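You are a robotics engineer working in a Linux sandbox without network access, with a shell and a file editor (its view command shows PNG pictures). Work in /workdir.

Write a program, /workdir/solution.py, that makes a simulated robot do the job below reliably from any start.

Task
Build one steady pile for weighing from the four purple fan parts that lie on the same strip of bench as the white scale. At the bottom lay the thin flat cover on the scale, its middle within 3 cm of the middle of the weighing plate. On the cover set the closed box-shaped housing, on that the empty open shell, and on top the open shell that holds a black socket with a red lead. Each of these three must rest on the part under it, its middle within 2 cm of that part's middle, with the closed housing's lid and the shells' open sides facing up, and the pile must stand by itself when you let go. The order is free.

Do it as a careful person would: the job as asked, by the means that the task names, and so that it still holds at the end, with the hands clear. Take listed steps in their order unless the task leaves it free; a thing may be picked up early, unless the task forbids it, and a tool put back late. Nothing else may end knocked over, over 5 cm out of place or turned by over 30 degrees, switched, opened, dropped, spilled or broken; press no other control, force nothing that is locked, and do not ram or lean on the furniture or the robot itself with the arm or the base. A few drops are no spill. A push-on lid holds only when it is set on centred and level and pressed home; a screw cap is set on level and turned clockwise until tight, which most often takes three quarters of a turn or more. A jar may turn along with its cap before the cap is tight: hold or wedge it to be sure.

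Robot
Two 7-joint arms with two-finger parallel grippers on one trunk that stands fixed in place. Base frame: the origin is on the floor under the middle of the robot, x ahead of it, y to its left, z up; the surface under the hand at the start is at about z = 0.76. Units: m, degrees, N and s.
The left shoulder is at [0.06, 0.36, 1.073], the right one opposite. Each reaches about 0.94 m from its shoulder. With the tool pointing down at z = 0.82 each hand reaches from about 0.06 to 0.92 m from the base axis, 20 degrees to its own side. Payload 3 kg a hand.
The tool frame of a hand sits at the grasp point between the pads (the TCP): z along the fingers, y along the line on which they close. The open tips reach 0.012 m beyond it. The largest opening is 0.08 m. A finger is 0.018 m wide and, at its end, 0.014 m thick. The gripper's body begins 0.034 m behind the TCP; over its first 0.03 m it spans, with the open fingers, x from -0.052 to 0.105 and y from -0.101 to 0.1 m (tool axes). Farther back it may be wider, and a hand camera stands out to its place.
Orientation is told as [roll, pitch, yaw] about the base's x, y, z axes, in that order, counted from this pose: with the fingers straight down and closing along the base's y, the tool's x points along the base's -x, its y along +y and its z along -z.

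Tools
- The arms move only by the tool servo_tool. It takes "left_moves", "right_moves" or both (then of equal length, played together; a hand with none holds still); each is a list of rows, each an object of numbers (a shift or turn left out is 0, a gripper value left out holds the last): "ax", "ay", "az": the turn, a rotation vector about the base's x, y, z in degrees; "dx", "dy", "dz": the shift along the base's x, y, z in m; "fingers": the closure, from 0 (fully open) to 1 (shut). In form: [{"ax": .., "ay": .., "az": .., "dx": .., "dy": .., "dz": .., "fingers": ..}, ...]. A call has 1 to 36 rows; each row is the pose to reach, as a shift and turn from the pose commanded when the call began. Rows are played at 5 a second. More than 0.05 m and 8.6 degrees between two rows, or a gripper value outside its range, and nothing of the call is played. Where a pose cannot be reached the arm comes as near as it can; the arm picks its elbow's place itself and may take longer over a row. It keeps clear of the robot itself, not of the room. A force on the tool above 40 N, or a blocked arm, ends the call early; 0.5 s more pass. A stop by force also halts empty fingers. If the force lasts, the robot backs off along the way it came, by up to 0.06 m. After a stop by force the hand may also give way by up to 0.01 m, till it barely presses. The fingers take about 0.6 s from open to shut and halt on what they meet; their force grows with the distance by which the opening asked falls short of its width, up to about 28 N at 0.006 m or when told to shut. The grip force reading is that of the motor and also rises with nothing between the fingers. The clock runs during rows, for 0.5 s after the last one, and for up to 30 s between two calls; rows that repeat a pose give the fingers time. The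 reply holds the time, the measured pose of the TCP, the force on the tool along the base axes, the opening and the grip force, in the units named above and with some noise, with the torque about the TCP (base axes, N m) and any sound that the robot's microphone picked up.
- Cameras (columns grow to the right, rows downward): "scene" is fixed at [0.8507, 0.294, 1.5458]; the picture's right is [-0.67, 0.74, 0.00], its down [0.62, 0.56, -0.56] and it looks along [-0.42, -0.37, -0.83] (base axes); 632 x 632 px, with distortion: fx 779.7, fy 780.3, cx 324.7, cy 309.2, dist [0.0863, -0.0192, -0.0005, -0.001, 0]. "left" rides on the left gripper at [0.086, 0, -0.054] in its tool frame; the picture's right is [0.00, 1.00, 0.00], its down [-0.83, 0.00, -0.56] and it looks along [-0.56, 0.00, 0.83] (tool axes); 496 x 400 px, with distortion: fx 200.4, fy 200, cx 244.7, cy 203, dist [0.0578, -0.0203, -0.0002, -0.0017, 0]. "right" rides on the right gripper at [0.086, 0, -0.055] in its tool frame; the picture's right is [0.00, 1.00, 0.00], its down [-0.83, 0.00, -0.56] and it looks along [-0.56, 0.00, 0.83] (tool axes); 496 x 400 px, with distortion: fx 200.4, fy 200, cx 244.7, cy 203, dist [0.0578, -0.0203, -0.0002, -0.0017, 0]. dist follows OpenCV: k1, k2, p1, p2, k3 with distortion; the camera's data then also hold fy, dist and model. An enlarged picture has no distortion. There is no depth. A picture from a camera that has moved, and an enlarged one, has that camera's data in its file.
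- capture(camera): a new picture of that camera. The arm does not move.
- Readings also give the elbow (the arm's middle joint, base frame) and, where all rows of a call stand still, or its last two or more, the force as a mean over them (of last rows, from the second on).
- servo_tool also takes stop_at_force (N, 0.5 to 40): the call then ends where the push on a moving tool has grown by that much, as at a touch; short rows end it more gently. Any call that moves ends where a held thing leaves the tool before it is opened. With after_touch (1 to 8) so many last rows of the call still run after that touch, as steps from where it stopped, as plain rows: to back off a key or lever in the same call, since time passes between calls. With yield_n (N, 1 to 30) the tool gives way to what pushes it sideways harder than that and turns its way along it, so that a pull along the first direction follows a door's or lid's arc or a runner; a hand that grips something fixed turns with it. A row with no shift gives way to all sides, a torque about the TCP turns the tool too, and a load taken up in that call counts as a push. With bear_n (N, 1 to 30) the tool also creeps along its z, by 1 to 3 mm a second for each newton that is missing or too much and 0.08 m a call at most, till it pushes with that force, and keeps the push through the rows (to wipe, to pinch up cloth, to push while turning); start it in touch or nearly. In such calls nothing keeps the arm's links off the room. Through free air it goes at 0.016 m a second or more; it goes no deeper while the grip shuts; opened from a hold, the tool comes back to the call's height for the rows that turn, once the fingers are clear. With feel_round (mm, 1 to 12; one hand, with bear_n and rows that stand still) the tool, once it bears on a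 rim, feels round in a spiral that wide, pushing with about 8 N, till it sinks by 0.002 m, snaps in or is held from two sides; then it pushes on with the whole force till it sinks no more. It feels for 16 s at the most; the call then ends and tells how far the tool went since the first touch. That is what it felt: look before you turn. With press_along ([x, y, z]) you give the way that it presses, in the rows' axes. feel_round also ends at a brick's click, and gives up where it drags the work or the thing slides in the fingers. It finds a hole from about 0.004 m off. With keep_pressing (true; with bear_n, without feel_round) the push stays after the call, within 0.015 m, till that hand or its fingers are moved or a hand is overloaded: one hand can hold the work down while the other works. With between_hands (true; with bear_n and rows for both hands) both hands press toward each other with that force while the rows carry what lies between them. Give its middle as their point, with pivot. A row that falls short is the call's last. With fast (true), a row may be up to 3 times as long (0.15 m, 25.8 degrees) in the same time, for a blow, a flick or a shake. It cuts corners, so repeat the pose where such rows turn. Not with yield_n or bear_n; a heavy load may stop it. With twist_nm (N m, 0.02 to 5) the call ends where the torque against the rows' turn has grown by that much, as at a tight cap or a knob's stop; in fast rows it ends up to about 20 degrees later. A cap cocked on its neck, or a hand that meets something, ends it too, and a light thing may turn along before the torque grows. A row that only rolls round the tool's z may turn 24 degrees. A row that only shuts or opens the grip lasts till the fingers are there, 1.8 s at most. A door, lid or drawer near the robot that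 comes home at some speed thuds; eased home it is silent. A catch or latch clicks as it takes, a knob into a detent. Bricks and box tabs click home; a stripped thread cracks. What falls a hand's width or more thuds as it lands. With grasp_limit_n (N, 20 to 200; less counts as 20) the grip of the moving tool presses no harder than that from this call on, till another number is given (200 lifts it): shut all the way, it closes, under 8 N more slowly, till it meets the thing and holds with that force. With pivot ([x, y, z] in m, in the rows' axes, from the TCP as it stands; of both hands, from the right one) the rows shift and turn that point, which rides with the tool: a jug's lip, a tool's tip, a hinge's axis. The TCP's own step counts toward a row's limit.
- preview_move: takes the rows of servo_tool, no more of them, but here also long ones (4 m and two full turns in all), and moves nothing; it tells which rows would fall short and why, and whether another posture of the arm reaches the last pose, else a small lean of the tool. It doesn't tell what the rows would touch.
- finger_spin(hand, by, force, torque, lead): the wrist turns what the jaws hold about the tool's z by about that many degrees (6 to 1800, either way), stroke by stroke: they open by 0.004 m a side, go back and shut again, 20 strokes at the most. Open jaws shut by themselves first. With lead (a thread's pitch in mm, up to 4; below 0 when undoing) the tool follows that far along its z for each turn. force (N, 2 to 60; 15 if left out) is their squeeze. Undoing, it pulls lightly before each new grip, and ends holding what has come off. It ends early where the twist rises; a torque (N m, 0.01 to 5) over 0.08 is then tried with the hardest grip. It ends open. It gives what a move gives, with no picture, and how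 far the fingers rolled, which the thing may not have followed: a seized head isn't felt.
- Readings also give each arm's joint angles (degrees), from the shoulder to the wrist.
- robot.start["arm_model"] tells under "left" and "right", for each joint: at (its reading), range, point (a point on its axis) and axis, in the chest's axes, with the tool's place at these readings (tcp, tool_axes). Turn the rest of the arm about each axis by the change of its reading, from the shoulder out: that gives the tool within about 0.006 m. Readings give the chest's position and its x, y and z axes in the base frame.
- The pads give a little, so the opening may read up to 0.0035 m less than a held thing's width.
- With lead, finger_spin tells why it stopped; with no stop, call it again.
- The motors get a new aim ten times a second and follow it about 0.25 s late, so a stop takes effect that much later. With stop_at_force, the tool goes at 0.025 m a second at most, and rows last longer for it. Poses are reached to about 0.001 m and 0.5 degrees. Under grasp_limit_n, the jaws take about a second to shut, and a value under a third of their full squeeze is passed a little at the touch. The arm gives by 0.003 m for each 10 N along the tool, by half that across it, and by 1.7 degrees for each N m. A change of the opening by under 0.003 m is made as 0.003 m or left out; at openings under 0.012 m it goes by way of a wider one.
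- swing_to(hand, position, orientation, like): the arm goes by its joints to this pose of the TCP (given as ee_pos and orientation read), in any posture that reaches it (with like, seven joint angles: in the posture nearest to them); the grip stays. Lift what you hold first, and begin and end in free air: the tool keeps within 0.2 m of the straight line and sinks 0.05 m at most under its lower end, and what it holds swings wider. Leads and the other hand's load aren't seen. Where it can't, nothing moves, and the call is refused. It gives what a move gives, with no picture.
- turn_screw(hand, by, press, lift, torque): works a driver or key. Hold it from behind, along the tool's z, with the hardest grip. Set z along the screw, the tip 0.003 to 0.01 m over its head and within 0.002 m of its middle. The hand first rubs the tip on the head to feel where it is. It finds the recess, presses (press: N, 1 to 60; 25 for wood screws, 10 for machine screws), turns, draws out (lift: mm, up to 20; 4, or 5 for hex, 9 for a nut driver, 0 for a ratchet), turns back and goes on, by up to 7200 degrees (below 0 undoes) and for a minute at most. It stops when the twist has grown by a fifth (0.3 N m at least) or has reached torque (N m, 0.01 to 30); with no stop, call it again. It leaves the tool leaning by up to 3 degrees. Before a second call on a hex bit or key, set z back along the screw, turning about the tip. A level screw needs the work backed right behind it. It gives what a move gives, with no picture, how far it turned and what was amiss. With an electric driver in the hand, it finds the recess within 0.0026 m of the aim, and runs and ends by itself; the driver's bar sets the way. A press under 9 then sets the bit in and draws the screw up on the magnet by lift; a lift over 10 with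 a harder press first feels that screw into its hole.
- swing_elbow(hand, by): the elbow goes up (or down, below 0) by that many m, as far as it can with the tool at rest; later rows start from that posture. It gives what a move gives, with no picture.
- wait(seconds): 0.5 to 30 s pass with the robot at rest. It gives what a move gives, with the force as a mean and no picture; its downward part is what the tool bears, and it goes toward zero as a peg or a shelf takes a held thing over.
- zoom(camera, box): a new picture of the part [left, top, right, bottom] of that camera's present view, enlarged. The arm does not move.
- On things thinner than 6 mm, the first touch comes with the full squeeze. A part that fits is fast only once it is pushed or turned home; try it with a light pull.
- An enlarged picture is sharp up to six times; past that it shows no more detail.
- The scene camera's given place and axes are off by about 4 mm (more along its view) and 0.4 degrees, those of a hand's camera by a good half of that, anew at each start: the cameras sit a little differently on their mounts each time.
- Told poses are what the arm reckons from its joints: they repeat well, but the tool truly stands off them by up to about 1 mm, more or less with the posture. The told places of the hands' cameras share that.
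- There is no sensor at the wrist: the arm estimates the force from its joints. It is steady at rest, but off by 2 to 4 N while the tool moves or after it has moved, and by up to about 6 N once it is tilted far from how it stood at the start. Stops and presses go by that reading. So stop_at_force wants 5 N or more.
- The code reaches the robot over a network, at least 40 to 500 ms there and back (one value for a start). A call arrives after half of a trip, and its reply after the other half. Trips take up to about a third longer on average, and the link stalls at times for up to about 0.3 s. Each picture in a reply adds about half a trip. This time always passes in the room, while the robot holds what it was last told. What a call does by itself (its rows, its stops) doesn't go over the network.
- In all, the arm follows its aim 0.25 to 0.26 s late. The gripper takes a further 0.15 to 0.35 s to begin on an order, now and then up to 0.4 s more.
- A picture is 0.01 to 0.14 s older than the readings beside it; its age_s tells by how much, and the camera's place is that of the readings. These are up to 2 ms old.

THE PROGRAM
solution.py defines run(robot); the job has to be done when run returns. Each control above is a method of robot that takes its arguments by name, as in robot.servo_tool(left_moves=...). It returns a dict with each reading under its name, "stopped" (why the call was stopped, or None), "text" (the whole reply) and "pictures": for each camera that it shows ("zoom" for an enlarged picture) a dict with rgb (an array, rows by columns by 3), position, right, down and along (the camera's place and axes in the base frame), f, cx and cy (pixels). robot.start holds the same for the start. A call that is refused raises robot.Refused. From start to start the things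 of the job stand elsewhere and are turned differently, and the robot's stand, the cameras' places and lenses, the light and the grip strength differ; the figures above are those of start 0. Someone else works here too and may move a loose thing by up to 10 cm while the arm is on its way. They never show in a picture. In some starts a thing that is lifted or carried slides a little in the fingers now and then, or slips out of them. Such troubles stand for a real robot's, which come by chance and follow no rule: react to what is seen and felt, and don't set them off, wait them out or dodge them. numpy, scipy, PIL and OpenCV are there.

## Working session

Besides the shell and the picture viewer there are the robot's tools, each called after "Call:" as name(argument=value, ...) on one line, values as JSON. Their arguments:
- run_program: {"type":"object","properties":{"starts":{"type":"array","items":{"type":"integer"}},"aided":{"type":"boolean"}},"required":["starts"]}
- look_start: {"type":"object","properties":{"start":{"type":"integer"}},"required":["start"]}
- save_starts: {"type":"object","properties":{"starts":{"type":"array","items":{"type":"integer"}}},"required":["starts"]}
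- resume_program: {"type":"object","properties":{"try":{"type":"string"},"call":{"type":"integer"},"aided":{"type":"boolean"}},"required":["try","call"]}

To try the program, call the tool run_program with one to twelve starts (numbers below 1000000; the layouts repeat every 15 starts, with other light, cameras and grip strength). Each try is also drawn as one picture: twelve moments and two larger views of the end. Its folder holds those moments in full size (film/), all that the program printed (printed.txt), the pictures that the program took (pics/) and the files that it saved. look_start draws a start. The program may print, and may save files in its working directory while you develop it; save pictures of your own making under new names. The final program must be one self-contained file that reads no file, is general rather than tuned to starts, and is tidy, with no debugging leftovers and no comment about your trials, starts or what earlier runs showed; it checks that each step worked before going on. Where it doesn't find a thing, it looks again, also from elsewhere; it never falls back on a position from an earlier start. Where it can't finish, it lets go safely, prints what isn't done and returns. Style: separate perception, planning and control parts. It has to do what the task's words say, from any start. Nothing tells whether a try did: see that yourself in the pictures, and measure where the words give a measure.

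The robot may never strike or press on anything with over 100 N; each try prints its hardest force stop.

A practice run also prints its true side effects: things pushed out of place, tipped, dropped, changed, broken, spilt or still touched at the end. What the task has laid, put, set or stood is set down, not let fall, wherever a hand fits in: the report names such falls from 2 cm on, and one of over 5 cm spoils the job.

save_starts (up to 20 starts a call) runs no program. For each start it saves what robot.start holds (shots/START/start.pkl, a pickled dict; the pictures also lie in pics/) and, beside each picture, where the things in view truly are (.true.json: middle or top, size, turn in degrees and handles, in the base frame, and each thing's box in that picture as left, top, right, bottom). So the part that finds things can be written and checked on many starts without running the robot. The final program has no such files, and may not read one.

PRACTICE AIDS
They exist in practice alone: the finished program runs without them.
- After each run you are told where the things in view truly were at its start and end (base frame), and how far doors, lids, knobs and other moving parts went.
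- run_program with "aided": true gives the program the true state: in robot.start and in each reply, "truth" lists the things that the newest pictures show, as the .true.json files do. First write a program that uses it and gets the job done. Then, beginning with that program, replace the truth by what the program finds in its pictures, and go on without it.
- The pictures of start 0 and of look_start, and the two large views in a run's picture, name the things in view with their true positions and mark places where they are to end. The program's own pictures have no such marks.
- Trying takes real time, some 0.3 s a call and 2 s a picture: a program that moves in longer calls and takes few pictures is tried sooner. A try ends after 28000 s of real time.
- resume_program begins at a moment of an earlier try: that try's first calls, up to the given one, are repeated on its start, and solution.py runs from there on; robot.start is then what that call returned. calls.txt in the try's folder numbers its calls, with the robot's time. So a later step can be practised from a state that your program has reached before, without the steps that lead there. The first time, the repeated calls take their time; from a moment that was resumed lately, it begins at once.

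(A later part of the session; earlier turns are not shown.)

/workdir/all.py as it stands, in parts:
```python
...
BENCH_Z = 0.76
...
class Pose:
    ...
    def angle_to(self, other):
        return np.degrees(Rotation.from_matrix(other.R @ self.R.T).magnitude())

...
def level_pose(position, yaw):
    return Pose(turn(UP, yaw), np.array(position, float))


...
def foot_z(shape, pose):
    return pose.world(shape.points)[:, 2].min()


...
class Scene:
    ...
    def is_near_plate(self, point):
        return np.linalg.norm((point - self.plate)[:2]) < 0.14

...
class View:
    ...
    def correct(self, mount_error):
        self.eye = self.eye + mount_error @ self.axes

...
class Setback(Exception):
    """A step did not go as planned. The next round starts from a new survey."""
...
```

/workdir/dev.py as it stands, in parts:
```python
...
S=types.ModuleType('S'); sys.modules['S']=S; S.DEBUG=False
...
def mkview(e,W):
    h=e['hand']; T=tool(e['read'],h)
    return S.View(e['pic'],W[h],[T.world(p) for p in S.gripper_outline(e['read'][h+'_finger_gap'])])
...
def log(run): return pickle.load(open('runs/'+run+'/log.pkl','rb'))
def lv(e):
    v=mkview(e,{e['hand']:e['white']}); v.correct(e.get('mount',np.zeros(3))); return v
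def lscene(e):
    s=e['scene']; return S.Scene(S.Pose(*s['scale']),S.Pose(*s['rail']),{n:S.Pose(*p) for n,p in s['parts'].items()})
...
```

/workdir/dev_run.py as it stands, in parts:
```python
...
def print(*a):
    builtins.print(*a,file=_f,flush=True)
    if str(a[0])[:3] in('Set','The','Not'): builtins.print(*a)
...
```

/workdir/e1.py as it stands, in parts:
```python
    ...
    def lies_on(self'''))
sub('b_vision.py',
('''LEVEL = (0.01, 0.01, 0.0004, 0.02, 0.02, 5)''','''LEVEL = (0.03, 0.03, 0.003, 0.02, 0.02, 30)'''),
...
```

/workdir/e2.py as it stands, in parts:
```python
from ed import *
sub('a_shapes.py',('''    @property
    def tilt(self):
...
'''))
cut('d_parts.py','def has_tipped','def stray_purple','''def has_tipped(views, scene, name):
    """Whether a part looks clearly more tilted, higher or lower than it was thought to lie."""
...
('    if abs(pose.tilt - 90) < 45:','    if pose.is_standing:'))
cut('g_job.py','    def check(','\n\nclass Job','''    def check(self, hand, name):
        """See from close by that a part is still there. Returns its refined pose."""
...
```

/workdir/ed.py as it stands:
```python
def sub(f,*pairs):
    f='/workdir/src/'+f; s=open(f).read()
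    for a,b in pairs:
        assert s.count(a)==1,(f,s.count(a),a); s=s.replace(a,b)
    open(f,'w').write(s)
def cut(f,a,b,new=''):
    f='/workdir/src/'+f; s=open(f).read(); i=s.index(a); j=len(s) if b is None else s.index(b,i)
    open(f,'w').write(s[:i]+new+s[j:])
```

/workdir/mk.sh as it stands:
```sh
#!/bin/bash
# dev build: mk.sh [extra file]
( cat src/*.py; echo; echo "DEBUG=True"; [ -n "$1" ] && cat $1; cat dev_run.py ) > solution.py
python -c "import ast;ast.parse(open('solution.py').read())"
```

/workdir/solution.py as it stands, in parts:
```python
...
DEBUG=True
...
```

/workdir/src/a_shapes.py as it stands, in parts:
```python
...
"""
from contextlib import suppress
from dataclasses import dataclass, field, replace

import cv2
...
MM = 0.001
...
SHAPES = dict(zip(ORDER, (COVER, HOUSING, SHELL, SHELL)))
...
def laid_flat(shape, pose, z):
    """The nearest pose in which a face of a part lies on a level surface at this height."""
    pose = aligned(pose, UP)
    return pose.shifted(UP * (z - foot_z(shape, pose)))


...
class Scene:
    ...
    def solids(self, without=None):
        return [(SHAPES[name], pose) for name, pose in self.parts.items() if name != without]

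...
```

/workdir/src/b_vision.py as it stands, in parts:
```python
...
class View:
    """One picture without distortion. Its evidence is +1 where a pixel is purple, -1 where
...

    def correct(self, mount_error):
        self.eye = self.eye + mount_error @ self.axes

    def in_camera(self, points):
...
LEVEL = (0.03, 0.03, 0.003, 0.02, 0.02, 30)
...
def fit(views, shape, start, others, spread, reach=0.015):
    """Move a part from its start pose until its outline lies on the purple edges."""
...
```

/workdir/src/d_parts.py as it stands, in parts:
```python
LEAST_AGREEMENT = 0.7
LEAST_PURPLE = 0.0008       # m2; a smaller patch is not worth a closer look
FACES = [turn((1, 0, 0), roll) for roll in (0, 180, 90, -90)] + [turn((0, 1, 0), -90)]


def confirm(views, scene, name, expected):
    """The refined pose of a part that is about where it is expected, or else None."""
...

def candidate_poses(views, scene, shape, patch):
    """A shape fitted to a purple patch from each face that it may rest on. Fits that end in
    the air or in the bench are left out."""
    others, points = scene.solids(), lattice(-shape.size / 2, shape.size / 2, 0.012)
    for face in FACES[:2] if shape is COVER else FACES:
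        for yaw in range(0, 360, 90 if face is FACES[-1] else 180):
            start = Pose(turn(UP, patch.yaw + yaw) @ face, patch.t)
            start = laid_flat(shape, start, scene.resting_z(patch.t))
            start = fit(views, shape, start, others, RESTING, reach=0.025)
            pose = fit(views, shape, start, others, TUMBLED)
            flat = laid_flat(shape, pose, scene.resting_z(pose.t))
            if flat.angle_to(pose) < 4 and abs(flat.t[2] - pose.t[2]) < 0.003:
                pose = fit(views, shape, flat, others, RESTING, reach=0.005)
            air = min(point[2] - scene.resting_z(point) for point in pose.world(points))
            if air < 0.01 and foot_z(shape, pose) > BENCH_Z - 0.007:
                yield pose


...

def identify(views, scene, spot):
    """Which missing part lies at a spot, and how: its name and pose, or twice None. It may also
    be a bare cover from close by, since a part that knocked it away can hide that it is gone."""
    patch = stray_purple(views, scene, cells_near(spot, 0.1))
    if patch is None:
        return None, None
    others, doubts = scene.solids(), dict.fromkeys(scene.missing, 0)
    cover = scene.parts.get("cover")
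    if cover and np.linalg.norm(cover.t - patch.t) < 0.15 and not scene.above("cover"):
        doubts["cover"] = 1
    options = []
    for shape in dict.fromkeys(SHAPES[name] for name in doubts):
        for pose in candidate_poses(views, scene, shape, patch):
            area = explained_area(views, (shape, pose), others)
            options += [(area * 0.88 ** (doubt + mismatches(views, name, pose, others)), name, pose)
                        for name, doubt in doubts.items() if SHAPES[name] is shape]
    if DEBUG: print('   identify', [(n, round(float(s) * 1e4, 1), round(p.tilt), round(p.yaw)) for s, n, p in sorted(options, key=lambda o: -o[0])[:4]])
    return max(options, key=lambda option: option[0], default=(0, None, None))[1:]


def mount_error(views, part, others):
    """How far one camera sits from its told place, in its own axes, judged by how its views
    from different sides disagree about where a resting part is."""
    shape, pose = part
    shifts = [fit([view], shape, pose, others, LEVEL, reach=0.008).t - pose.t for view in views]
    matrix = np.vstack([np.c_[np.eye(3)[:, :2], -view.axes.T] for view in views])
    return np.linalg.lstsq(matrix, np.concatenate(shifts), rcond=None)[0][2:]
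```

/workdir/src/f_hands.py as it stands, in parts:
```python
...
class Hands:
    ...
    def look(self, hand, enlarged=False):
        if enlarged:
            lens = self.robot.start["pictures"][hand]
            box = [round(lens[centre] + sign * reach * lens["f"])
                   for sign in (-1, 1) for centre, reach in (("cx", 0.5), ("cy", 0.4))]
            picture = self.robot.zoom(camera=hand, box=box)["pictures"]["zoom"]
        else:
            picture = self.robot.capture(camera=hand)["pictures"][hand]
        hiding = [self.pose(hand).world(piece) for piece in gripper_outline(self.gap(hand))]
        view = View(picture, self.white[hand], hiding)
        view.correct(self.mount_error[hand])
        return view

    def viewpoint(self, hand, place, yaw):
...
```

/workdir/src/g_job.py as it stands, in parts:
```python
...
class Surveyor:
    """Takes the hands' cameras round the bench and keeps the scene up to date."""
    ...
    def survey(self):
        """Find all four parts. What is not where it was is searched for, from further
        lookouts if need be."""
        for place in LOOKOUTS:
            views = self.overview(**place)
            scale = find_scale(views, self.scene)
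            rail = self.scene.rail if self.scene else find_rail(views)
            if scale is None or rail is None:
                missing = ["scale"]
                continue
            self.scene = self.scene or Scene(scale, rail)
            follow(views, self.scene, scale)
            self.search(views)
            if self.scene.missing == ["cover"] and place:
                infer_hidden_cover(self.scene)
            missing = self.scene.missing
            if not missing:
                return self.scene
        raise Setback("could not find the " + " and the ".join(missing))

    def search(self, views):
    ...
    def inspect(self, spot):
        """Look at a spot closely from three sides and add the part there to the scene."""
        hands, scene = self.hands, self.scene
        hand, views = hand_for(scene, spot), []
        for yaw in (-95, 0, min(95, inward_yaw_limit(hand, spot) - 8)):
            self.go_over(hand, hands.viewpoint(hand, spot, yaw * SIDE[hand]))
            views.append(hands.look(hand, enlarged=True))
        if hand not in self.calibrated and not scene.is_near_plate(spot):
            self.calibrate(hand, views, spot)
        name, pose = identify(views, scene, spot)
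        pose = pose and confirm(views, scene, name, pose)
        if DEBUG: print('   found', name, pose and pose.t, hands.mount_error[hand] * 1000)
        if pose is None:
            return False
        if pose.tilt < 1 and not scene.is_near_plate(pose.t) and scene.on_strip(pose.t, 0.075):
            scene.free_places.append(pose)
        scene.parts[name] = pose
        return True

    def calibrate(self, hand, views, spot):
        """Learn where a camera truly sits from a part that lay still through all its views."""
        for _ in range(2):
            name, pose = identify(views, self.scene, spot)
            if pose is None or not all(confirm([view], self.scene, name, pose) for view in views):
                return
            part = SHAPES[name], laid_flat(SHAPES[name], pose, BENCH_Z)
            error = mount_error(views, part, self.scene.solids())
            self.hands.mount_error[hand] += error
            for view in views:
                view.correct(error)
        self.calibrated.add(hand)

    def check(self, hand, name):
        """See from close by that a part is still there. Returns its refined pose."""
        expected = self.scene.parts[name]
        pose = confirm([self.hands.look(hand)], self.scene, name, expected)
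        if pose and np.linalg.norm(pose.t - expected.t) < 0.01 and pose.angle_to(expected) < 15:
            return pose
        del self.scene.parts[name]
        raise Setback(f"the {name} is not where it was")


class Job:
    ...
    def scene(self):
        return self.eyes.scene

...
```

```bash
cd /workdir; cp -r src bak/src5; python - <<'E'
from ed import *
sub('d_parts.py',
('''LEAST_PURPLE = 0.0008       # m2; a smaller patch is not worth a closer look
''','''LEAST_PURPLE = 0.0008       # m2; a smaller patch is not worth a closer look
MOST_MOUNT_ERROR = 0.016    # a camera cannot sit farther than this from its told place
'''),
('''def candidate_poses(views, scene, shape, patch):
    """A shape fitted to a purple patch from each face that it may rest on. Fits that end in
    the air or in the bench are left out."""''','''def candidate_poses(views, scene, shape, patch, slack):
    """A shape fitted to a purple patch from each face that it may rest on. Fits that end in
    the air or in the bench, by more than the slack allows for, are left out."""'''),
('''            if air < 0.01 and foot_z(shape, pose) > BENCH_Z - 0.007:''','''            if air < 0.01 + slack and foot_z(shape, pose) > BENCH_Z - 0.007 - slack:'''),
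('''def identify(views, scene, spot):''','''def identify(views, scene, spot, slack):'''),
('''candidate_poses(views, scene, shape, patch):
            area''','''candidate_poses(views, scene, shape, patch, slack):
            area'''),
)
sub('g_job.py',
('''        name, pose = identify(views, scene, spot)
        pose = pose''','''        name, pose = identify(views, scene, spot, 0 if hand in self.calibrated else MOST_MOUNT_ERROR)
        pose = pose'''),
('''            name, pose = identify(views, self.scene, spot)
''','''            name, pose = identify(views, self.scene, spot, MOST_MOUNT_ERROR)
'''),
('''            self.hands.mount_error[hand] += error
''','''            if np.linalg.norm(self.hands.mount_error[hand] + error) > MOST_MOUNT_ERROR:
                return
            self.hands.mount_error[hand] += error
'''),
('''        raise Setback("could not find the " + " and the ".join(missing))
''','''        self.start_afresh()
        raise Setback("could not find the " + " and the ".join(missing))

    def start_afresh(self):
        """A part that cannot be found may have been taken for another, so all that lie apart
        from the pile are to be inspected again."""
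        self.calibrated.clear()
        if self.scene:
            self.scene.parts = {name: pose for name, pose in self.scene.parts.items()
                                if self.scene.is_near_plate(pose.t)}
'''),
)
E
cat > t13.py <<'E'
from dev import *
import os,sys
from multiprocessing import Pool
cv2.setNumThreads(1)
cases=[]
for r in sorted(os.listdir('runs')):
    if r[:3]<'020' or not os.path.exists(f'runs/{r}/log.pkl'): continue
    cases.append(r)
class H: pass
def job(r):
    out=[]
    try: L=log(r)
    except Exception as e: return out
    rng=np.random.default_rng(abs(hash(r))%1000+int(sys.argv[1]))
    if len(L)<15 or not L[2]['tag'].startswith('inspect') or L[2]['scene']['parts']: return out
    if not all(L[i]['tag'].startswith('inspect') for i in range(2,14)) or len(L[14]['scene']['parts'])<4 and 'start29' not in r: return out
    final={h:[e['mount'] for e in L[:15] if e['hand']==h][-1] for h in S.SIDE}
    known=lscene(L[14]).parts
    if 'start29' in r:
        final['right']=np.array([-2.4,4.2,4.2])*1e-3
        known={n:S.level_pose(p,90) for n,p in (('cover',[.506,.179,.763]),('housing',[.635,-.22,.7765]),('empty shell',[.635,.12,.7735]),('wired shell',[.535,-.31,.7735]))}
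    for i in (2,5,8,11):
        es=L[i:i+3]; h=es[0]['hand']
        err=rng.normal(size=3)*[3.5,3.5,5]*1e-3
        if np.linalg.norm(err)>0.013: err*=0.013/np.linalg.norm(err)
        views=[mkview(e,{h:e['white']}) for e in es]
        for v in views: v.correct(final[h]-err)
        v=views[1]; spot=v.eye+v.axes[2]*0.26; spot[2]=0.77
        want=min(known,key=lambda n:np.linalg.norm(known[n].t-spot))
        hands=H(); hands.mount_error={h:np.zeros(3)}
        sv=S.Surveyor(hands); sv.scene=lscene(es[0]); sv.scene.parts={}
        sv.calibrate(h,views,spot)
        n,p=S.identify(views,sv.scene,spot,0 if h in sv.calibrated else S.MOST_MOUNT_ERROR)
        p=p and S.confirm(views,sv.scene,n,p)
        res=(hands.mount_error[h]-err)*1000
        ok=p is not None and n==want and h in sv.calibrated and p.tilt<2 and np.linalg.norm(p.t-known[want].t)<0.004
        out.append((ok,r,i,want,n,h in sv.calibrated,err*1000,res,p and round(p.tilt),p and (p.t-known[want].t)*1000))
    return out
if __name__=='__main__':
    R=sum(Pool(os.cpu_count()).map(job,cases,1),[])
    print(len(R),sum(r[0] for r in R)); print('residual',np.percentile(np.abs([r[7] for r in R]),[50,90,100],axis=0))
    for r in R:
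        if not r[0]: print(*r[1:])
E
nproc; time OMP_NUM_THREADS=1 OPENBLAS_NUM_THREADS=1 python t13.py 0
```

```text
2
Still running in the background as job /tmp/bash_jobs.1000/2ac363a8bc2b (pid 5505).
```

```bash
cat /tmp/bash_jobs.1000/2ac363a8bc2b/stdout /tmp/bash_jobs.1000/2ac363a8bc2b/stderr
```

```text
2
112 89
residual [[0.1 0.5 0.5]
 [0.4 1.1 2.2]
 [7.3 4.5 9.9]]
020_start19 8 empty shell empty shell False [ 6.1 -0.8 -4. ] [-6.1  0.8  4. ] None None
020_start19 11 cover cover True [ 1.3  1.  -1.1] [-0.1  1.  -1.4] 180 [-0.1 -0.2 -0.1]
020_start23 11 cover cover True [-4.7 -2.  -0.8] [-0.4  1.  -2.1] 180 [-0.  -0.3 -0.1]
021_start100 5 wired shell wired shell False [ 6.8 -1.2 -4.4] [-6.8  1.2  4.4] None None
021_start100 8 empty shell empty shell False [-5.5 -0.7 -9.9] [5.5 0.7 9.9] None None
021_start100 11 cover cover True [ 5.  -1.3 -1.4] [-0.5  0.9 -1.7] 180 [-0.1 -0.4 -0.1]
021_start101 5 cover cover True [-2.2  0.1  5.3] [ 0.3 -1.6  3.6] 179 [ 0.1  0.2 -3.9]
021_start102 11 cover cover True [5.5 0.4 6.1] [-0.2  1.1 -2. ] 180 [-0.  -0.2 -0.1]
021_start103 11 cover cover True [ 4.2  5.9 -2.5] [-0.5  1.  -1.6] 180 [-0.1 -0.4 -0.1]
021_start104 5 housing housing False [-7.3 -0.6  4.3] [ 7.3  0.6 -4.3] None None
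021_start104 8 cover cover True [-0.7  6.4 -2.7] [ 0. -0.  0.] 180 [-0. -0.  0.]
021_start105 5 cover cover True [3.8 0.1 0.7] [-0.2  1.6 -3.6] 180 [ 0.  -0.2 -0. ]
021_start107 11 cover cover True [-0.2  2.4  8.1] [-0.3  1.1 -2.2] 180 [-0.1 -0.3 -0.1]
022_start107 11 cover cover True [1.8 1.2 0.8] [-0.   1.  -2.4] 180 [-0.1 -0.2 -0.1]
023_start107 11 cover cover True [-6.  -1.4  1.4] [ 3.5 -4.5  3.5] 22 [-1.1  4.5 -4.4]
024_start16 5 wired shell wired shell False [5.1 1.5 5.7] [-5.1 -1.5 -5.7] 8 [-0.  -6.3 -2.8]
024_start20 11 cover cover True [-4.2  3.5 -4.1] [-0.2  0.9 -1.8] 180 [ 0.  -0.3 -0.1]
024_start27 11 cover cover True [3.3 2.4 6.2] [-0.   1.2 -1.9] 180 [ 0.  -0.1 -0.1]
024_start28 11 cover cover True [-1.2  0.5 -4.8] [-0.2  1.  -1.9] 180 [-0.1 -0.2 -0.1]
026_start16 11 cover cover True [-6.   4.3 -1.2] [-0.5  1.  -1.4] 180 [-0.1 -0.4 -0.1]
026_start22 2 housing housing False [-6.4  0.7 -0.8] [ 6.4 -0.7  0.8] None None
026_start29 5 cover cover True [ 3.   3.4 -2.8] [-0.4  1.2 -1.5] 180 [-0.2  0.3 -0. ]
026_start32 11 cover cover True [ 1.6 -2.1 -5.9] [-0.2  1.2 -1.7] 180 [-0.  -0.2 -0.1]

real	13m52.157s
user	26m43.195s
sys	0m13.896s
```

```bash
cd /workdir; python - <<'E'
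from ed import *
sub('a_shapes.py',('from contextlib import suppress\n','from contextlib import suppress\nfrom copy import copy\n'))
sub('b_vision.py',('''    def correct(self, mount_error):
        self.eye = self.eye + mount_error @ self.axes
''','''    def corrected(self, mount_error):
        view = copy(self)
        view.eye = self.eye + mount_error @ self.axes
        return view
'''))
sub('f_hands.py',('''        view = View(picture, self.white[hand], hiding)
        view.correct(self.mount_error[hand])
        return view
''','''        return View(picture, self.white[hand], hiding).corrected(self.mount_error[hand])
'''))
cut('d_parts.py','def mount_error(views',None,'''def find_mount_error(views, scene, spot):
    """How far a camera sits from its told place, in its own axes, judged by how its views from
    different sides disagree about where a part lies. None if they can't be made to agree."""
    matrix = np.vstack([np.c_[np.eye(3)[:, :2], -view.axes.T] for view in views])
    error = np.zeros(3)
    for _ in range(4):
        name, pose = identify(views, scene, spot, MOST_MOUNT_ERROR)
        if pose is None:
            break
        shape, pose = SHAPES[name], laid_flat(SHAPES[name], pose, BENCH_Z)
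        shifts = [fit([view], shape, pose, scene.solids(name), LEVEL).t - pose.t for view in views]
        step = np.linalg.lstsq(matrix, np.concatenate(shifts), rcond=None)[0][2:]
        error += step
        views = [view.corrected(step) for view in views]
        if DEBUG: print('   mount', name, step * 1000, error * 1000)
        if np.linalg.norm(step) < 1.5 * MM:
            agreed = all(confirm([view], scene, name, pose) for view in views)
            return error if agreed and np.linalg.norm(error) < MOST_MOUNT_ERROR else None
    return None
''')
sub('g_job.py',('''            self.calibrate(hand, views, spot)
        name, pose = identify(views, scene, spot, 0 if hand in self.calibrated else MOST_MOUNT_ERROR)
''','''            views = self.calibrate(hand, views, spot)
        slack = 0 if hand in self.calibrated else MOST_MOUNT_ERROR
        name, pose = identify(views, scene, spot, slack)
'''))
cut('g_job.py','    def calibrate(self','    def check(self','''    def calibrate(self, hand, views, spot):
        """Learn where a camera truly sits. Returns its views, corrected if that worked."""
        error = find_mount_error(views, self.scene, spot)
        if error is None:
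            return views
        self.calibrated.add(hand)
        self.hands.mount_error[hand] += error
        return [view.corrected(error) for view in views]

''')
E
sed -i "s/v=mkview(e,{e\['hand'\]:e\['white'\]}); v.correct(e.get('mount',np.zeros(3))); return v/return mkview(e,{e['hand']:e['white']}).corrected(e.get('mount',np.zeros(3)))/" dev.py
sed -i "s/        for v in views: v.correct(final\[h\]-err)/        views=[v.corrected(final[h]-err) for v in views]/; s/        sv.calibrate(h,views,spot)/        views=sv.calibrate(h,views,spot)/; s/p.tilt<2 and/(p.tilt<2 or n=='cover' and p.tilt>178) and/; s/abs(hash(r))%1000/int(r.split('start')[1])+1000*int(r[:3])/; s/\[3.5,3.5,5\]/[4.5,4,5]/" t13.py
grep -n "corrected" dev.py t13.py
(time OMP_NUM_THREADS=1 OPENBLAS_NUM_THREADS=1 python t13.py 0) > t13.out 2>&1 &
sleep 570; cat t13.out
```

```text
dev.py:41:    return mkview(e,{e['hand']:e['white']}).corrected(e.get('mount',np.zeros(3)))
t13.py:27:        views=[v.corrected(final[h]-err) for v in views]
```

```bash
cd /workdir; for i in $(seq 56); do grep -q real t13.out && break; sleep 10; done; cat t13.out
```

```text
112 110
residual [[0.  0.4 0.4]
 [0.3 1.1 2.1]
 [9.6 4.4 4.1]]
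023_start107 11 cover cover True [ 0.7 -0.5 -8.5] [ 3.5 -4.4  2.8] 22 [-1.1  4.5 -4.3]
026_start22 11 cover cover False [-9.6 -4.2 -4.1] [9.6 4.2 4.1] None None

real	12m58.672s
user	25m17.710s
sys	0m13.225s
```

```bash
cd /workdir; python - <<'E'
from ed import *
sub('d_parts.py',('''        shape, pose = SHAPES[name], laid_flat(SHAPES[name], pose, BENCH_Z)
        shifts = [fit([view], shape, pose, scene.solids(name), LEVEL).t - pose.t for view in views]
''','''        shape, flat = SHAPES[name], laid_flat(SHAPES[name], pose, BENCH_Z)
        shifts = [fit([view], shape, flat, scene.solids(name), LEVEL).t - flat.t for view in views]
'''),('''        if np.linalg.norm(step) < 1.5 * MM:
            agreed = all(confirm([view], scene, name, pose) for view in views)
''','''        if np.linalg.norm(step) < 1.5 * MM and flat.angle_to(pose) < 6:
            agreed = all(confirm([view], scene, name, flat) for view in views)
'''))
E
./mk.sh
```

```text
(no output)
```

Call:
run_program(starts=[29,35,36,37,38,39,40,41,42,43,44,45], aided=true)

```text
start 29: the program ran to its end; ended at 231 s after 101 calls; force stops 0; side effects: none; picture: runs/027_start29/film.png
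truly, at the start (base frame, m): fan cover middle [0.506, 0.179, 0.763], turned 90.0 degrees; kitchen scale pan top [0.562, -0.05, 0.778], turned 90.0 degrees; closed fan shell middle [0.635, -0.22, 0.774], turned 90.0 degrees; fan shell middle [0.635, 0.12, 0.774], turned 90.0 degrees; fan cover middle [0.635, -0.222, 0.79], turned 90.0 degrees; wired fan shell middle [0.535, -0.31, 0.774], turned 90.0 degrees; belt speed dial middle [0.564, 0.415, 0.827], turned to 0.0 degrees (shut -60.0, open 60.0); belt direction switch middle [0.634, 0.412, 0.827], turned to 0.0 degrees (shut 0.0, open 60.0); socket lead middle [0.536, -0.312, 0.779], turned to -80.0 degrees (shut 0.0, open 105.0); charging socket middle [0.535, -0.287, 0.766], turned 90.0 degrees; small button middle [0.549, -0.291, 0.764], turned 90.0 degrees; belt mains switch middle [0.634, 0.478, 0.827], turned to 60.0 degrees (shut 0.0, open 60.0); kitchen scale tare button middle [0.666, 0.005, 0.779], slid to -0.0 (shut 0.0, open 0.002); belt stop button middle [0.568, 0.525, 0.825], slid to -0.0 (shut 0.0, open 0.004); kitchen scale middle [0.58, -0.05, 0.769], turned 90.0 degrees; belt start button middle [0.568, 0.575, 0.825], slid to -0.0 (shut 0.0, open 0.004)
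truly, at the end (base frame, m): fan cover middle [0.563, -0.047, 0.781], turned 1.0 degrees; kitchen scale pan top [0.562, -0.05, 0.778], turned 90.0 degrees; closed fan shell middle [0.564, -0.047, 0.798], turned -179.0 degrees; fan shell middle [0.565, -0.047, 0.831], turned -179.0 degrees; fan cover middle [0.565, -0.047, 0.814], turned -179.0 degrees; wired fan shell middle [0.566, -0.046, 0.858], turned 90.0 degrees; charging socket middle [0.566, -0.023, 0.85], turned 90.0 degrees; small button middle [0.58, -0.027, 0.848], turned 90.0 degrees; socket lead middle [0.567, -0.049, 0.863], turned to -80.1 degrees (shut 0.0, open 105.0); kitchen scale tare button middle [0.666, 0.005, 0.779], slid to -0.0 (shut 0.0, open 0.002); kitchen scale middle [0.58, -0.05, 0.769], turned 90.0 degrees; belt speed dial middle [0.564, 0.415, 0.827], turned to 0.0 degrees (shut -60.0, open 60.0); marker pen middle [0.615, -0.47, 0.769], turned 90.0 degrees; belt direction switch middle [0.634, 0.412, 0.827], turned to 0.0 degrees (shut 0.0, open 60.0); belt mains switch middle [0.634, 0.478, 0.827], turned to 60.0 degrees (shut 0.0, open 60.0)
truly, parts that move: belt speed dial turns from -60 (shut) to 60 (open) degrees: 0 at the start, 0 to 0 on the way, 0 at the end; belt direction switch turns from 0 (shut) to 60 (open) degrees: 0 at the start, 0 to 0 on the way, 0 at the end; socket lead turns from 0 (shut) to 105 (open) degrees: -80 at the start, -80.1 to -80 on the way, -80.1 at the end; belt mains switch turns from 0 (shut) to 60 (open) degrees: 60 at the start, 60 to 60 on the way, 60 at the end; kitchen scale tare button slides from 0 (shut) to 2 (open) mm: -0 at the start, -0 to -0 on the way, -0 at the end; belt stop button slides from 0 (shut) to 4 (open) mm: -0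 at the start, -0 to -0 on the way, -0 at the end; belt start button slides from 0 (shut) to 4 (open) mm: -0 at the start, -0 to -0 on the way, -0 at the end
The pile stands on the scale.

start 35: the program ran to its end; ended at 125 s after 118 calls; force stops 0; side effects: none; picture: runs/027_start35/film.png
truly, at the start (base frame, m): fan cover middle [0.527, 0.248, 0.763], turned 90.0 degrees; kitchen scale pan top [0.612, -0.05, 0.778], turned 90.0 degrees; closed fan shell middle [0.685, -0.22, 0.774], turned 90.0 degrees; fan shell middle [0.685, 0.12, 0.774], turned 90.0 degrees; fan cover middle [0.685, -0.221, 0.79], turned 90.0 degrees; wired fan shell middle [0.585, -0.31, 0.774], turned 90.0 degrees; socket lead middle [0.586, -0.312, 0.779], turned to -80.0 degrees (shut 0.0, open 105.0); charging socket middle [0.585, -0.286, 0.766], turned 90.0 degrees; belt speed dial middle [0.614, 0.415, 0.827], turned to 0.0 degrees (shut -60.0, open 60.0); small button middle [0.599, -0.29, 0.764], turned 90.0 degrees; belt direction switch middle [0.684, 0.412, 0.827], turned to 0.0 degrees (shut 0.0, open 60.0); kitchen scale middle [0.63, -0.05, 0.769], turned 90.0 degrees; belt mains switch middle [0.684, 0.478, 0.827], turned to 60.0 degrees (shut 0.0, open 60.0); belt stop button middle [0.618, 0.525, 0.825], slid to -0.0 (shut 0.0, open 0.004); kitchen scale tare button middle [0.716, 0.005, 0.779], slid to -0.0 (shut 0.0, open 0.002); belt start button middle [0.618, 0.575, 0.825], slid to -0.0 (shut 0.0, open 0.004)
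truly, at the end (base frame, m): fan cover middle [0.527, 0.248, 0.763], turned 90.0 degrees; kitchen scale pan top [0.612, -0.05, 0.778], turned 90.0 degrees; closed fan shell middle [0.685, -0.22, 0.774], turned 90.0 degrees; fan shell middle [0.685, 0.12, 0.774], turned 90.0 degrees; fan cover middle [0.685, -0.221, 0.79], turned 90.0 degrees; wired fan shell middle [0.585, -0.31, 0.774], turned 90.0 degrees; kitchen scale middle [0.63, -0.05, 0.769], turned 90.0 degrees; charging socket middle [0.585, -0.286, 0.766], turned 90.0 degrees; socket lead middle [0.586, -0.312, 0.779], turned to -80.0 degrees (shut 0.0, open 105.0); small button middle [0.599, -0.29, 0.764], turned 90.0 degrees; kitchen scale tare button middle [0.716, 0.005, 0.779], slid to -0.0 (shut 0.0, open 0.002); marker pen middle [0.665, -0.47, 0.769], turned 90.0 degrees
truly, parts that move: socket lead turns from 0 (shut) to 105 (open) degrees: -80 at the start, -80 to -80 on the way, -80 at the end; belt speed dial turns from -60 (shut) to 60 (open) degrees: 0 at the start, 0 to 0 on the way, 0 at the end; belt direction switch turns from 0 (shut) to 60 (open) degrees: 0 at the start, 0 to 0 on the way, 0 at the end; belt mains switch turns from 0 (shut) to 60 (open) degrees: 60 at the start, 60 to 60 on the way, 60 at the end; belt stop button slides from 0 (shut) to 4 (open) mm: -0 at the start, -0 to -0 on the way, -0 at the end; kitchen scale tare button slides from 0 (shut) to 2 (open) mm: -0 at the start, -0 to -0 on the way, -0 at the end; belt start button slides from 0 (shut) to 4 (open) mm: -0 at the start, -0 to -0 on the way, -0 at the end; socket lead turns from 0 (shut) to 105 (open) degrees: -80 at the start, -80 to -80 on the way, -80 at the end
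  return _methods._mean(a, axis=axis, dtype=dtype,
  ret = um.true_divide(
Setback: could not find the cover and the housing and the empty shell and the wired shell
Setback: could not find the cover and the housing and the empty shell and the wired shell
Setback: could not find the cover and the housing and the empty shell and the wired shell
Setback: could not find the cover and the housing and the empty shell and the wired shell
Setback: could not find the cover and the housing and the empty shell and the wired shell
Setback: could not find the cover and the housing and the empty shell and the wired shell
Setback: could not find the cover and the housing and the empty shell and the wired shell
Setback: could not find the scale
Not done: laying the cover, laying the housing, laying the empty shell, laying the wired shell

start 36: the program ran to its end; ended at 270 s after 117 calls; force stops 0; side effects: none; picture: runs/027_start36/film.png
truly, at the start (base frame, m): fan cover middle [0.496, 0.15, 0.763], turned 90.0 degrees; kitchen scale pan top [0.562, 0.0, 0.778], turned 90.0 degrees; closed fan shell middle [0.635, -0.17, 0.774], turned 90.0 degrees; fan shell middle [0.635, 0.17, 0.774], turned 90.0 degrees; fan cover middle [0.635, -0.171, 0.79], turned 90.0 degrees; wired fan shell middle [0.535, -0.26, 0.774], turned 90.0 degrees; socket lead middle [0.536, -0.262, 0.779], turned to -80.0 degrees (shut 0.0, open 105.0); charging socket middle [0.535, -0.236, 0.766], turned 90.0 degrees; small button middle [0.549, -0.24, 0.764], turned 90.0 degrees; marker pen middle [0.615, -0.42, 0.769], turned 90.0 degrees; kitchen scale tare button middle [0.666, 0.055, 0.779], slid to -0.0 (shut 0.0, open 0.002); kitchen scale middle [0.58, 0.0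, 0.769], turned 90.0 degrees; belt speed dial middle [0.564, 0.465, 0.827], turned to 0.0 degrees (shut -60.0, open 60.0); belt direction switch middle [0.634, 0.462, 0.827], turned to 0.0 degrees (shut 0.0, open 60.0); belt mains switch middle [0.634, 0.528, 0.827], turned to 60.0 degrees (shut 0.0, open 60.0)
truly, at the end (base frame, m): fan cover middle [0.564, 0.001, 0.781], turned 0.0 degrees; kitchen scale pan top [0.562, 0.0, 0.778], turned 90.0 degrees; closed fan shell middle [0.565, 0.001, 0.798], turned 180.0 degrees; fan shell middle [0.566, 0.002, 0.831], turned -180.0 degrees; fan cover middle [0.566, 0.001, 0.814], turned 180.0 degrees; wired fan shell middle [0.566, -0.001, 0.858], turned 90.0 degrees; charging socket middle [0.566, 0.023, 0.85], turned 90.0 degrees; socket lead middle [0.567, -0.003, 0.863], turned to -80.1 degrees (shut 0.0, open 105.0); small button middle [0.58, 0.019, 0.848], turned 90.0 degrees; kitchen scale tare button middle [0.666, 0.055, 0.779], slid to -0.0 (shut 0.0, open 0.002); kitchen scale middle [0.58, 0.0, 0.769], turned 90.0 degrees; belt speed dial middle [0.564, 0.465, 0.827], turned to 0.0 degrees (shut -60.0, open 60.0); marker pen middle [0.615, -0.42, 0.769], turned 90.0 degrees; belt direction switch middle [0.634, 0.462, 0.827], turned to 0.0 degrees (shut 0.0, open 60.0); belt mains switch middle [0.634, 0.528, 0.827], turned to 60.0 degrees (shut 0.0, open 60.0)
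truly, parts that move: socket lead turns from 0 (shut) to 105 (open) degrees: -80 at the start, -80.1 to -80 on the way, -80.1 at the end; kitchen scale tare button slides from 0 (shut) to 2 (open) mm: -0 at the start, -0 to -0 on the way, -0 at the end; belt speed dial turns from -60 (shut) to 60 (open) degrees: 0 at the start, 0 to 0 on the way, 0 at the end; belt direction switch turns from 0 (shut) to 60 (open) degrees: 0 at the start, 0 to 0 on the way, 0 at the end; belt mains switch turns from 0 (shut) to 60 (open) degrees: 60 at the start, 60 to 60 on the way, 60 at the end
Setback: the empty shell is not where it was
The pile stands on the scale.

start 37: the program ran to its end; ended at 265 s after 101 calls; force stops 0; side effects: none; picture: runs/027_start37/film.png
truly, at the start (base frame, m): fan cover middle [0.528, 0.287, 0.763], turned 90.0 degrees; kitchen scale pan top [0.612, 0.0, 0.778], turned 90.0 degrees; closed fan shell middle [0.685, -0.17, 0.774], turned 90.0 degrees; fan shell middle [0.685, 0.17, 0.774], turned 90.0 degrees; fan cover middle [0.685, -0.171, 0.79], turned 90.0 degrees; wired fan shell middle [0.585, -0.26, 0.774], turned 90.0 degrees; socket lead middle [0.586, -0.262, 0.779], turned to -80.0 degrees (shut 0.0, open 105.0); charging socket middle [0.585, -0.236, 0.766], turned 90.0 degrees; small button middle [0.599, -0.24, 0.764], turned 90.0 degrees; belt speed dial middle [0.614, 0.465, 0.827], turned to 0.0 degrees (shut -60.0, open 60.0); belt direction switch middle [0.684, 0.462, 0.827], turned to 0.0 degrees (shut 0.0, open 60.0); marker pen middle [0.665, -0.42, 0.769], turned 90.0 degrees; belt mains switch middle [0.684, 0.528, 0.827], turned to 60.0 degrees (shut 0.0, open 60.0); belt stop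 button middle [0.618, 0.575, 0.825], slid to -0.0 (shut 0.0, open 0.004); kitchen scale middle [0.63, 0.0, 0.769], turned 90.0 degrees; kitchen scale tare button middle [0.716, 0.055, 0.779], slid to -0.0 (shut 0.0, open 0.002)
truly, at the end (base frame, m): fan cover middle [0.615, 0.003, 0.781], turned 1.0 degrees; kitchen scale pan top [0.612, 0.0, 0.778], turned 90.0 degrees; closed fan shell middle [0.616, 0.002, 0.798], turned -179.0 degrees; fan shell middle [0.616, 0.001, 0.831], turned -179.0 degrees; fan cover middle [0.617, 0.002, 0.814], turned -179.0 degrees; wired fan shell middle [0.615, -0.001, 0.858], turned 92.0 degrees; charging socket middle [0.615, 0.023, 0.85], turned 92.0 degrees; small button middle [0.628, 0.019, 0.848], turned 92.0 degrees; socket lead middle [0.616, -0.003, 0.863], turned to -80.1 degrees (shut 0.0, open 105.0); kitchen scale tare button middle [0.716, 0.055, 0.779], slid to -0.0 (shut 0.0, open 0.002); kitchen scale middle [0.63, 0.0, 0.769], turned 90.0 degrees; belt speed dial middle [0.614, 0.465, 0.827], turned to 0.0 degrees (shut -60.0, open 60.0); marker pen middle [0.665, -0.42, 0.769], turned 90.0 degrees; belt direction switch middle [0.684, 0.462, 0.827], turned to 0.0 degrees (shut 0.0, open 60.0); belt mains switch middle [0.684, 0.528, 0.827], turned to 60.0 degrees (shut 0.0, open 60.0); belt stop button middle [0.618, 0.575, 0.825], slid to -0.0 (shut 0.0, open 0.004)
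truly, parts that move: socket lead turns from 0 (shut) to 105 (open) degrees: -80 at the start, -80.1 to -80 on the way, -80.1 at the end; belt speed dial turns from -60 (shut) to 60 (open) degrees: 0 at the start, 0 to 0 on the way, 0 at the end; belt direction switch turns from 0 (shut) to 60 (open) degrees: 0 at the start, 0 to 0 on the way, 0 at the end; belt mains switch turns from 0 (shut) to 60 (open) degrees: 60 at the start, 60 to 60 on the way, 60 at the end; belt stop button slides from 0 (shut) to 4 (open) mm: -0 at the start, -0 to -0 on the way, -0 at the end; kitchen scale tare button slides from 0 (shut) to 2 (open) mm: -0 at the start, -0 to -0 on the way, -0 at the end; belt start button slides from 0 (shut) to 4 (open) mm: -0 at the start, -0 to -0 on the way, -0 at the end
The pile stands on the scale.

start 38: the program ran to its end; ended at 236 s after 103 calls; force stops 0; side effects: none; picture: runs/027_start38/film.png
truly, at the start (base frame, m): fan cover middle [0.605, 0.179, 0.763], turned 90.0 degrees; kitchen scale pan top [0.612, -0.05, 0.778], turned 90.0 degrees; closed fan shell middle [0.685, -0.22, 0.774], turned 90.0 degrees; fan shell middle [0.685, 0.12, 0.774], turned 90.0 degrees; fan cover middle [0.685, -0.222, 0.79], turned 90.0 degrees; wired fan shell middle [0.585, -0.31, 0.774], turned 90.0 degrees; socket lead middle [0.586, -0.312, 0.779], turned to -80.0 degrees (shut 0.0, open 105.0); charging socket middle [0.585, -0.287, 0.766], turned 90.0 degrees; small button middle [0.599, -0.291, 0.764], turned 90.0 degrees; kitchen scale tare button middle [0.716, 0.005, 0.779], slid to -0.0 (shut 0.0, open 0.002); marker pen middle [0.665, -0.47, 0.769], turned 90.0 degrees; belt speed dial middle [0.614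, 0.415, 0.827], turned to 0.0 degrees (shut -60.0, open 60.0); kitchen scale middle [0.63, -0.05, 0.769], turned 90.0 degrees; belt direction switch middle [0.684, 0.412, 0.827], turned to 0.0 degrees (shut 0.0, open 60.0); belt mains switch middle [0.684, 0.478, 0.827], turned to 60.0 degrees (shut 0.0, open 60.0)
truly, at the end (base frame, m): fan cover middle [0.611, -0.049, 0.781], turned 1.0 degrees; kitchen scale pan top [0.612, -0.05, 0.778], turned 90.0 degrees; closed fan shell middle [0.612, -0.05, 0.798], turned -179.0 degrees; fan shell middle [0.611, -0.051, 0.831], turned -179.0 degrees; fan cover middle [0.613, -0.05, 0.814], turned -179.0 degrees; wired fan shell middle [0.611, -0.053, 0.858], turned 91.0 degrees; charging socket middle [0.611, -0.029, 0.85], turned 91.0 degrees; socket lead middle [0.612, -0.055, 0.863], turned to -80.1 degrees (shut 0.0, open 105.0); small button middle [0.625, -0.033, 0.848], turned 91.0 degrees; kitchen scale tare button middle [0.716, 0.005, 0.779], slid to -0.0 (shut 0.0, open 0.002); kitchen scale middle [0.63, -0.05, 0.769], turned 90.0 degrees; belt speed dial middle [0.614, 0.415, 0.827], turned to 0.0 degrees (shut -60.0, open 60.0); marker pen middle [0.665, -0.47, 0.769], turned 90.0 degrees; belt direction switch middle [0.684, 0.412, 0.827], turned to 0.0 degrees (shut 0.0, open 60.0); belt mains switch middle [0.684, 0.478, 0.827], turned to 60.0 degrees (shut 0.0, open 60.0)
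truly, parts that move: socket lead turns from 0 (shut) to 105 (open) degrees: -80 at the start, -80.1 to -80 on the way, -80.1 at the end; kitchen scale tare button slides from 0 (shut) to 2 (open) mm: -0 at the start, -0 to -0 on the way, -0 at the end; belt speed dial turns from -60 (shut) to 60 (open) degrees: 0 at the start, 0 to 0 on the way, 0 at the end; belt direction switch turns from 0 (shut) to 60 (open) degrees: 0 at the start, 0 to 0 on the way, 0 at the end; belt mains switch turns from 0 (shut) to 60 (open) degrees: 60 at the start, 60 to 60 on the way, 60 at the end
The pile stands on the scale.

start 39: the program ran to its end; ended at 253 s after 101 calls; force stops 0; side effects: none; picture: runs/027_start39/film.png
truly, at the start (base frame, m): fan cover middle [0.584, 0.303, 0.763], turned 90.0 degrees; kitchen scale pan top [0.612, 0.0, 0.778], turned 90.0 degrees; closed fan shell middle [0.685, -0.17, 0.774], turned 90.0 degrees; fan shell middle [0.685, 0.17, 0.774], turned 90.0 degrees; fan cover middle [0.685, -0.172, 0.79], turned 90.0 degrees; wired fan shell middle [0.585, -0.26, 0.774], turned 90.0 degrees; socket lead middle [0.586, -0.262, 0.779], turned to -80.0 degrees (shut 0.0, open 105.0); charging socket middle [0.585, -0.237, 0.766], turned 90.0 degrees; small button middle [0.599, -0.241, 0.764], turned 90.0 degrees; belt speed dial middle [0.614, 0.465, 0.827], turned to 0.0 degrees (shut -60.0, open 60.0); belt direction switch middle [0.684, 0.462, 0.827], turned to 0.0 degrees (shut 0.0, open 60.0); kitchen scale middle [0.63, 0.0, 0.769], turned 90.0 degrees; marker pen middle [0.665, -0.42, 0.769], turned 90.0 degrees; belt mains switch middle [0.684, 0.528, 0.827], turned to 60.0 degrees (shut 0.0, open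 60.0); belt stop button middle [0.618, 0.575, 0.825], slid to -0.0 (shut 0.0, open 0.004); kitchen scale tare button middle [0.716, 0.055, 0.779], slid to -0.0 (shut 0.0, open 0.002)
truly, at the end (base frame, m): fan cover middle [0.617, -0.001, 0.781], turned 1.0 degrees; kitchen scale pan top [0.612, 0.0, 0.778], turned 90.0 degrees; closed fan shell middle [0.617, -0.001, 0.798], turned -180.0 degrees; fan shell middle [0.617, -0.002, 0.831], turned -180.0 degrees; fan cover middle [0.618, -0.001, 0.814], turned -180.0 degrees; wired fan shell middle [0.618, -0.003, 0.858], turned 90.0 degrees; charging socket middle [0.618, 0.021, 0.85], turned 90.0 degrees; socket lead middle [0.618, -0.005, 0.863], turned to -80.1 degrees (shut 0.0, open 105.0); small button middle [0.631, 0.017, 0.848], turned 90.0 degrees; kitchen scale tare button middle [0.716, 0.055, 0.779], slid to -0.0 (shut 0.0, open 0.002); kitchen scale middle [0.63, 0.0, 0.769], turned 90.0 degrees; belt speed dial middle [0.614, 0.465, 0.827], turned to 0.0 degrees (shut -60.0, open 60.0); marker pen middle [0.665, -0.42, 0.769], turned 90.0 degrees; belt direction switch middle [0.684, 0.462, 0.827], turned to 0.0 degrees (shut 0.0, open 60.0); belt mains switch middle [0.684, 0.528, 0.827], turned to 60.0 degrees (shut 0.0, open 60.0); belt stop button middle [0.618, 0.575, 0.825], slid to -0.0 (shut 0.0, open 0.004)
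truly, parts that move: socket lead turns from 0 (shut) to 105 (open) degrees: -80 at the start, -80.1 to -80 on the way, -80.1 at the end; belt speed dial turns from -60 (shut) to 60 (open) degrees: 0 at the start, 0 to 0 on the way, 0 at the end; belt direction switch turns from 0 (shut) to 60 (open) degrees: 0 at the start, 0 to 0 on the way, 0 at the end; belt mains switch turns from 0 (shut) to 60 (open) degrees: 60 at the start, 60 to 60 on the way, 60 at the end; belt stop button slides from 0 (shut) to 4 (open) mm: -0 at the start, -0 to -0 on the way, -0 at the end; kitchen scale tare button slides from 0 (shut) to 2 (open) mm: -0 at the start, -0 to -0 on the way, -0 at the end
The pile stands on the scale.

start 40: the program ran to its end; ended at 261 s after 120 calls; force stops 0; side effects: none; picture: runs/027_start40/film.png
truly, at the start (base frame, m): fan cover middle [0.52, 0.122, 0.763], turned 90.0 degrees; kitchen scale pan top [0.612, -0.05, 0.778], turned 90.0 degrees; closed fan shell middle [0.685, -0.22, 0.774], turned 90.0 degrees; fan shell middle [0.685, 0.12, 0.774], turned 90.0 degrees; fan cover middle [0.685, -0.221, 0.79], turned 90.0 degrees; wired fan shell middle [0.585, -0.31, 0.774], turned 90.0 degrees; socket lead middle [0.586, -0.312, 0.779], turned to -80.0 degrees (shut 0.0, open 105.0); charging socket middle [0.585, -0.286, 0.766], turned 90.0 degrees; small button middle [0.599, -0.29, 0.764], turned 90.0 degrees; marker pen middle [0.665, -0.47, 0.769], turned 90.0 degrees; belt speed dial middle [0.614, 0.415, 0.827], turned to 0.0 degrees (shut -60.0, open 60.0); kitchen scale middle [0.63, -0.05, 0.769], turned 90.0 degrees; kitchen scale tare button middle [0.716, 0.005, 0.779], slid to -0.0 (shut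 0.0, open 0.002); belt direction switch middle [0.684, 0.412, 0.827], turned to 0.0 degrees (shut 0.0, open 60.0); belt mains switch middle [0.684, 0.478, 0.827], turned to 60.0 degrees (shut 0.0, open 60.0); belt stop button middle [0.618, 0.525, 0.825], slid to -0.0 (shut 0.0, open 0.004)
truly, at the end (base frame, m): fan cover middle [0.61, -0.052, 0.781], turned -179.0 degrees; kitchen scale pan top [0.612, -0.05, 0.778], turned 90.0 degrees; closed fan shell middle [0.61, -0.054, 0.798], turned -179.0 degrees; fan shell middle [0.61, -0.055, 0.831], turned -179.0 degrees; fan cover middle [0.612, -0.054, 0.814], turned -179.0 degrees; wired fan shell middle [0.611, -0.058, 0.858], turned 91.0 degrees; charging socket middle [0.61, -0.034, 0.85], turned 91.0 degrees; socket lead middle [0.611, -0.06, 0.863], turned to -80.1 degrees (shut 0.0, open 105.0); small button middle [0.624, -0.038, 0.848], turned 91.0 degrees; kitchen scale tare button middle [0.716, 0.005, 0.779], slid to -0.0 (shut 0.0, open 0.002); kitchen scale middle [0.63, -0.05, 0.769], turned 90.0 degrees; marker pen middle [0.665, -0.47, 0.769], turned 90.0 degrees; belt speed dial middle [0.614, 0.415, 0.827], turned to 0.0 degrees (shut -60.0, open 60.0); belt direction switch middle [0.684, 0.412, 0.827], turned to 0.0 degrees (shut 0.0, open 60.0); belt mains switch middle [0.684, 0.478, 0.827], turned to 60.0 degrees (shut 0.0, open 60.0); belt stop button middle [0.618, 0.525, 0.825], slid to -0.0 (shut 0.0, open 0.004)
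truly, parts that move: socket lead turns from 0 (shut) to 105 (open) degrees: -80 at the start, -80.1 to -80 on the way, -80.1 at the end; belt speed dial turns from -60 (shut) to 60 (open) degrees: 0 at the start, 0 to 0 on the way, 0 at the end; kitchen scale tare button slides from 0 (shut) to 2 (open) mm: -0 at the start, -0 to -0 on the way, -0 at the end; belt direction switch turns from 0 (shut) to 60 (open) degrees: 0 at the start, 0 to 0 on the way, 0 at the end; belt mains switch turns from 0 (shut) to 60 (open) degrees: 60 at the start, 60 to 60 on the way, 60 at the end; belt stop button slides from 0 (shut) to 4 (open) mm: -0 at the start, -0 to -0 on the way, -0 at the end; belt start button slides from 0 (shut) to 4 (open) mm: -0 at the start, -0 to -0 on the way, -0 at the end
Setback: the empty shell is not where it was
The pile stands on the scale.

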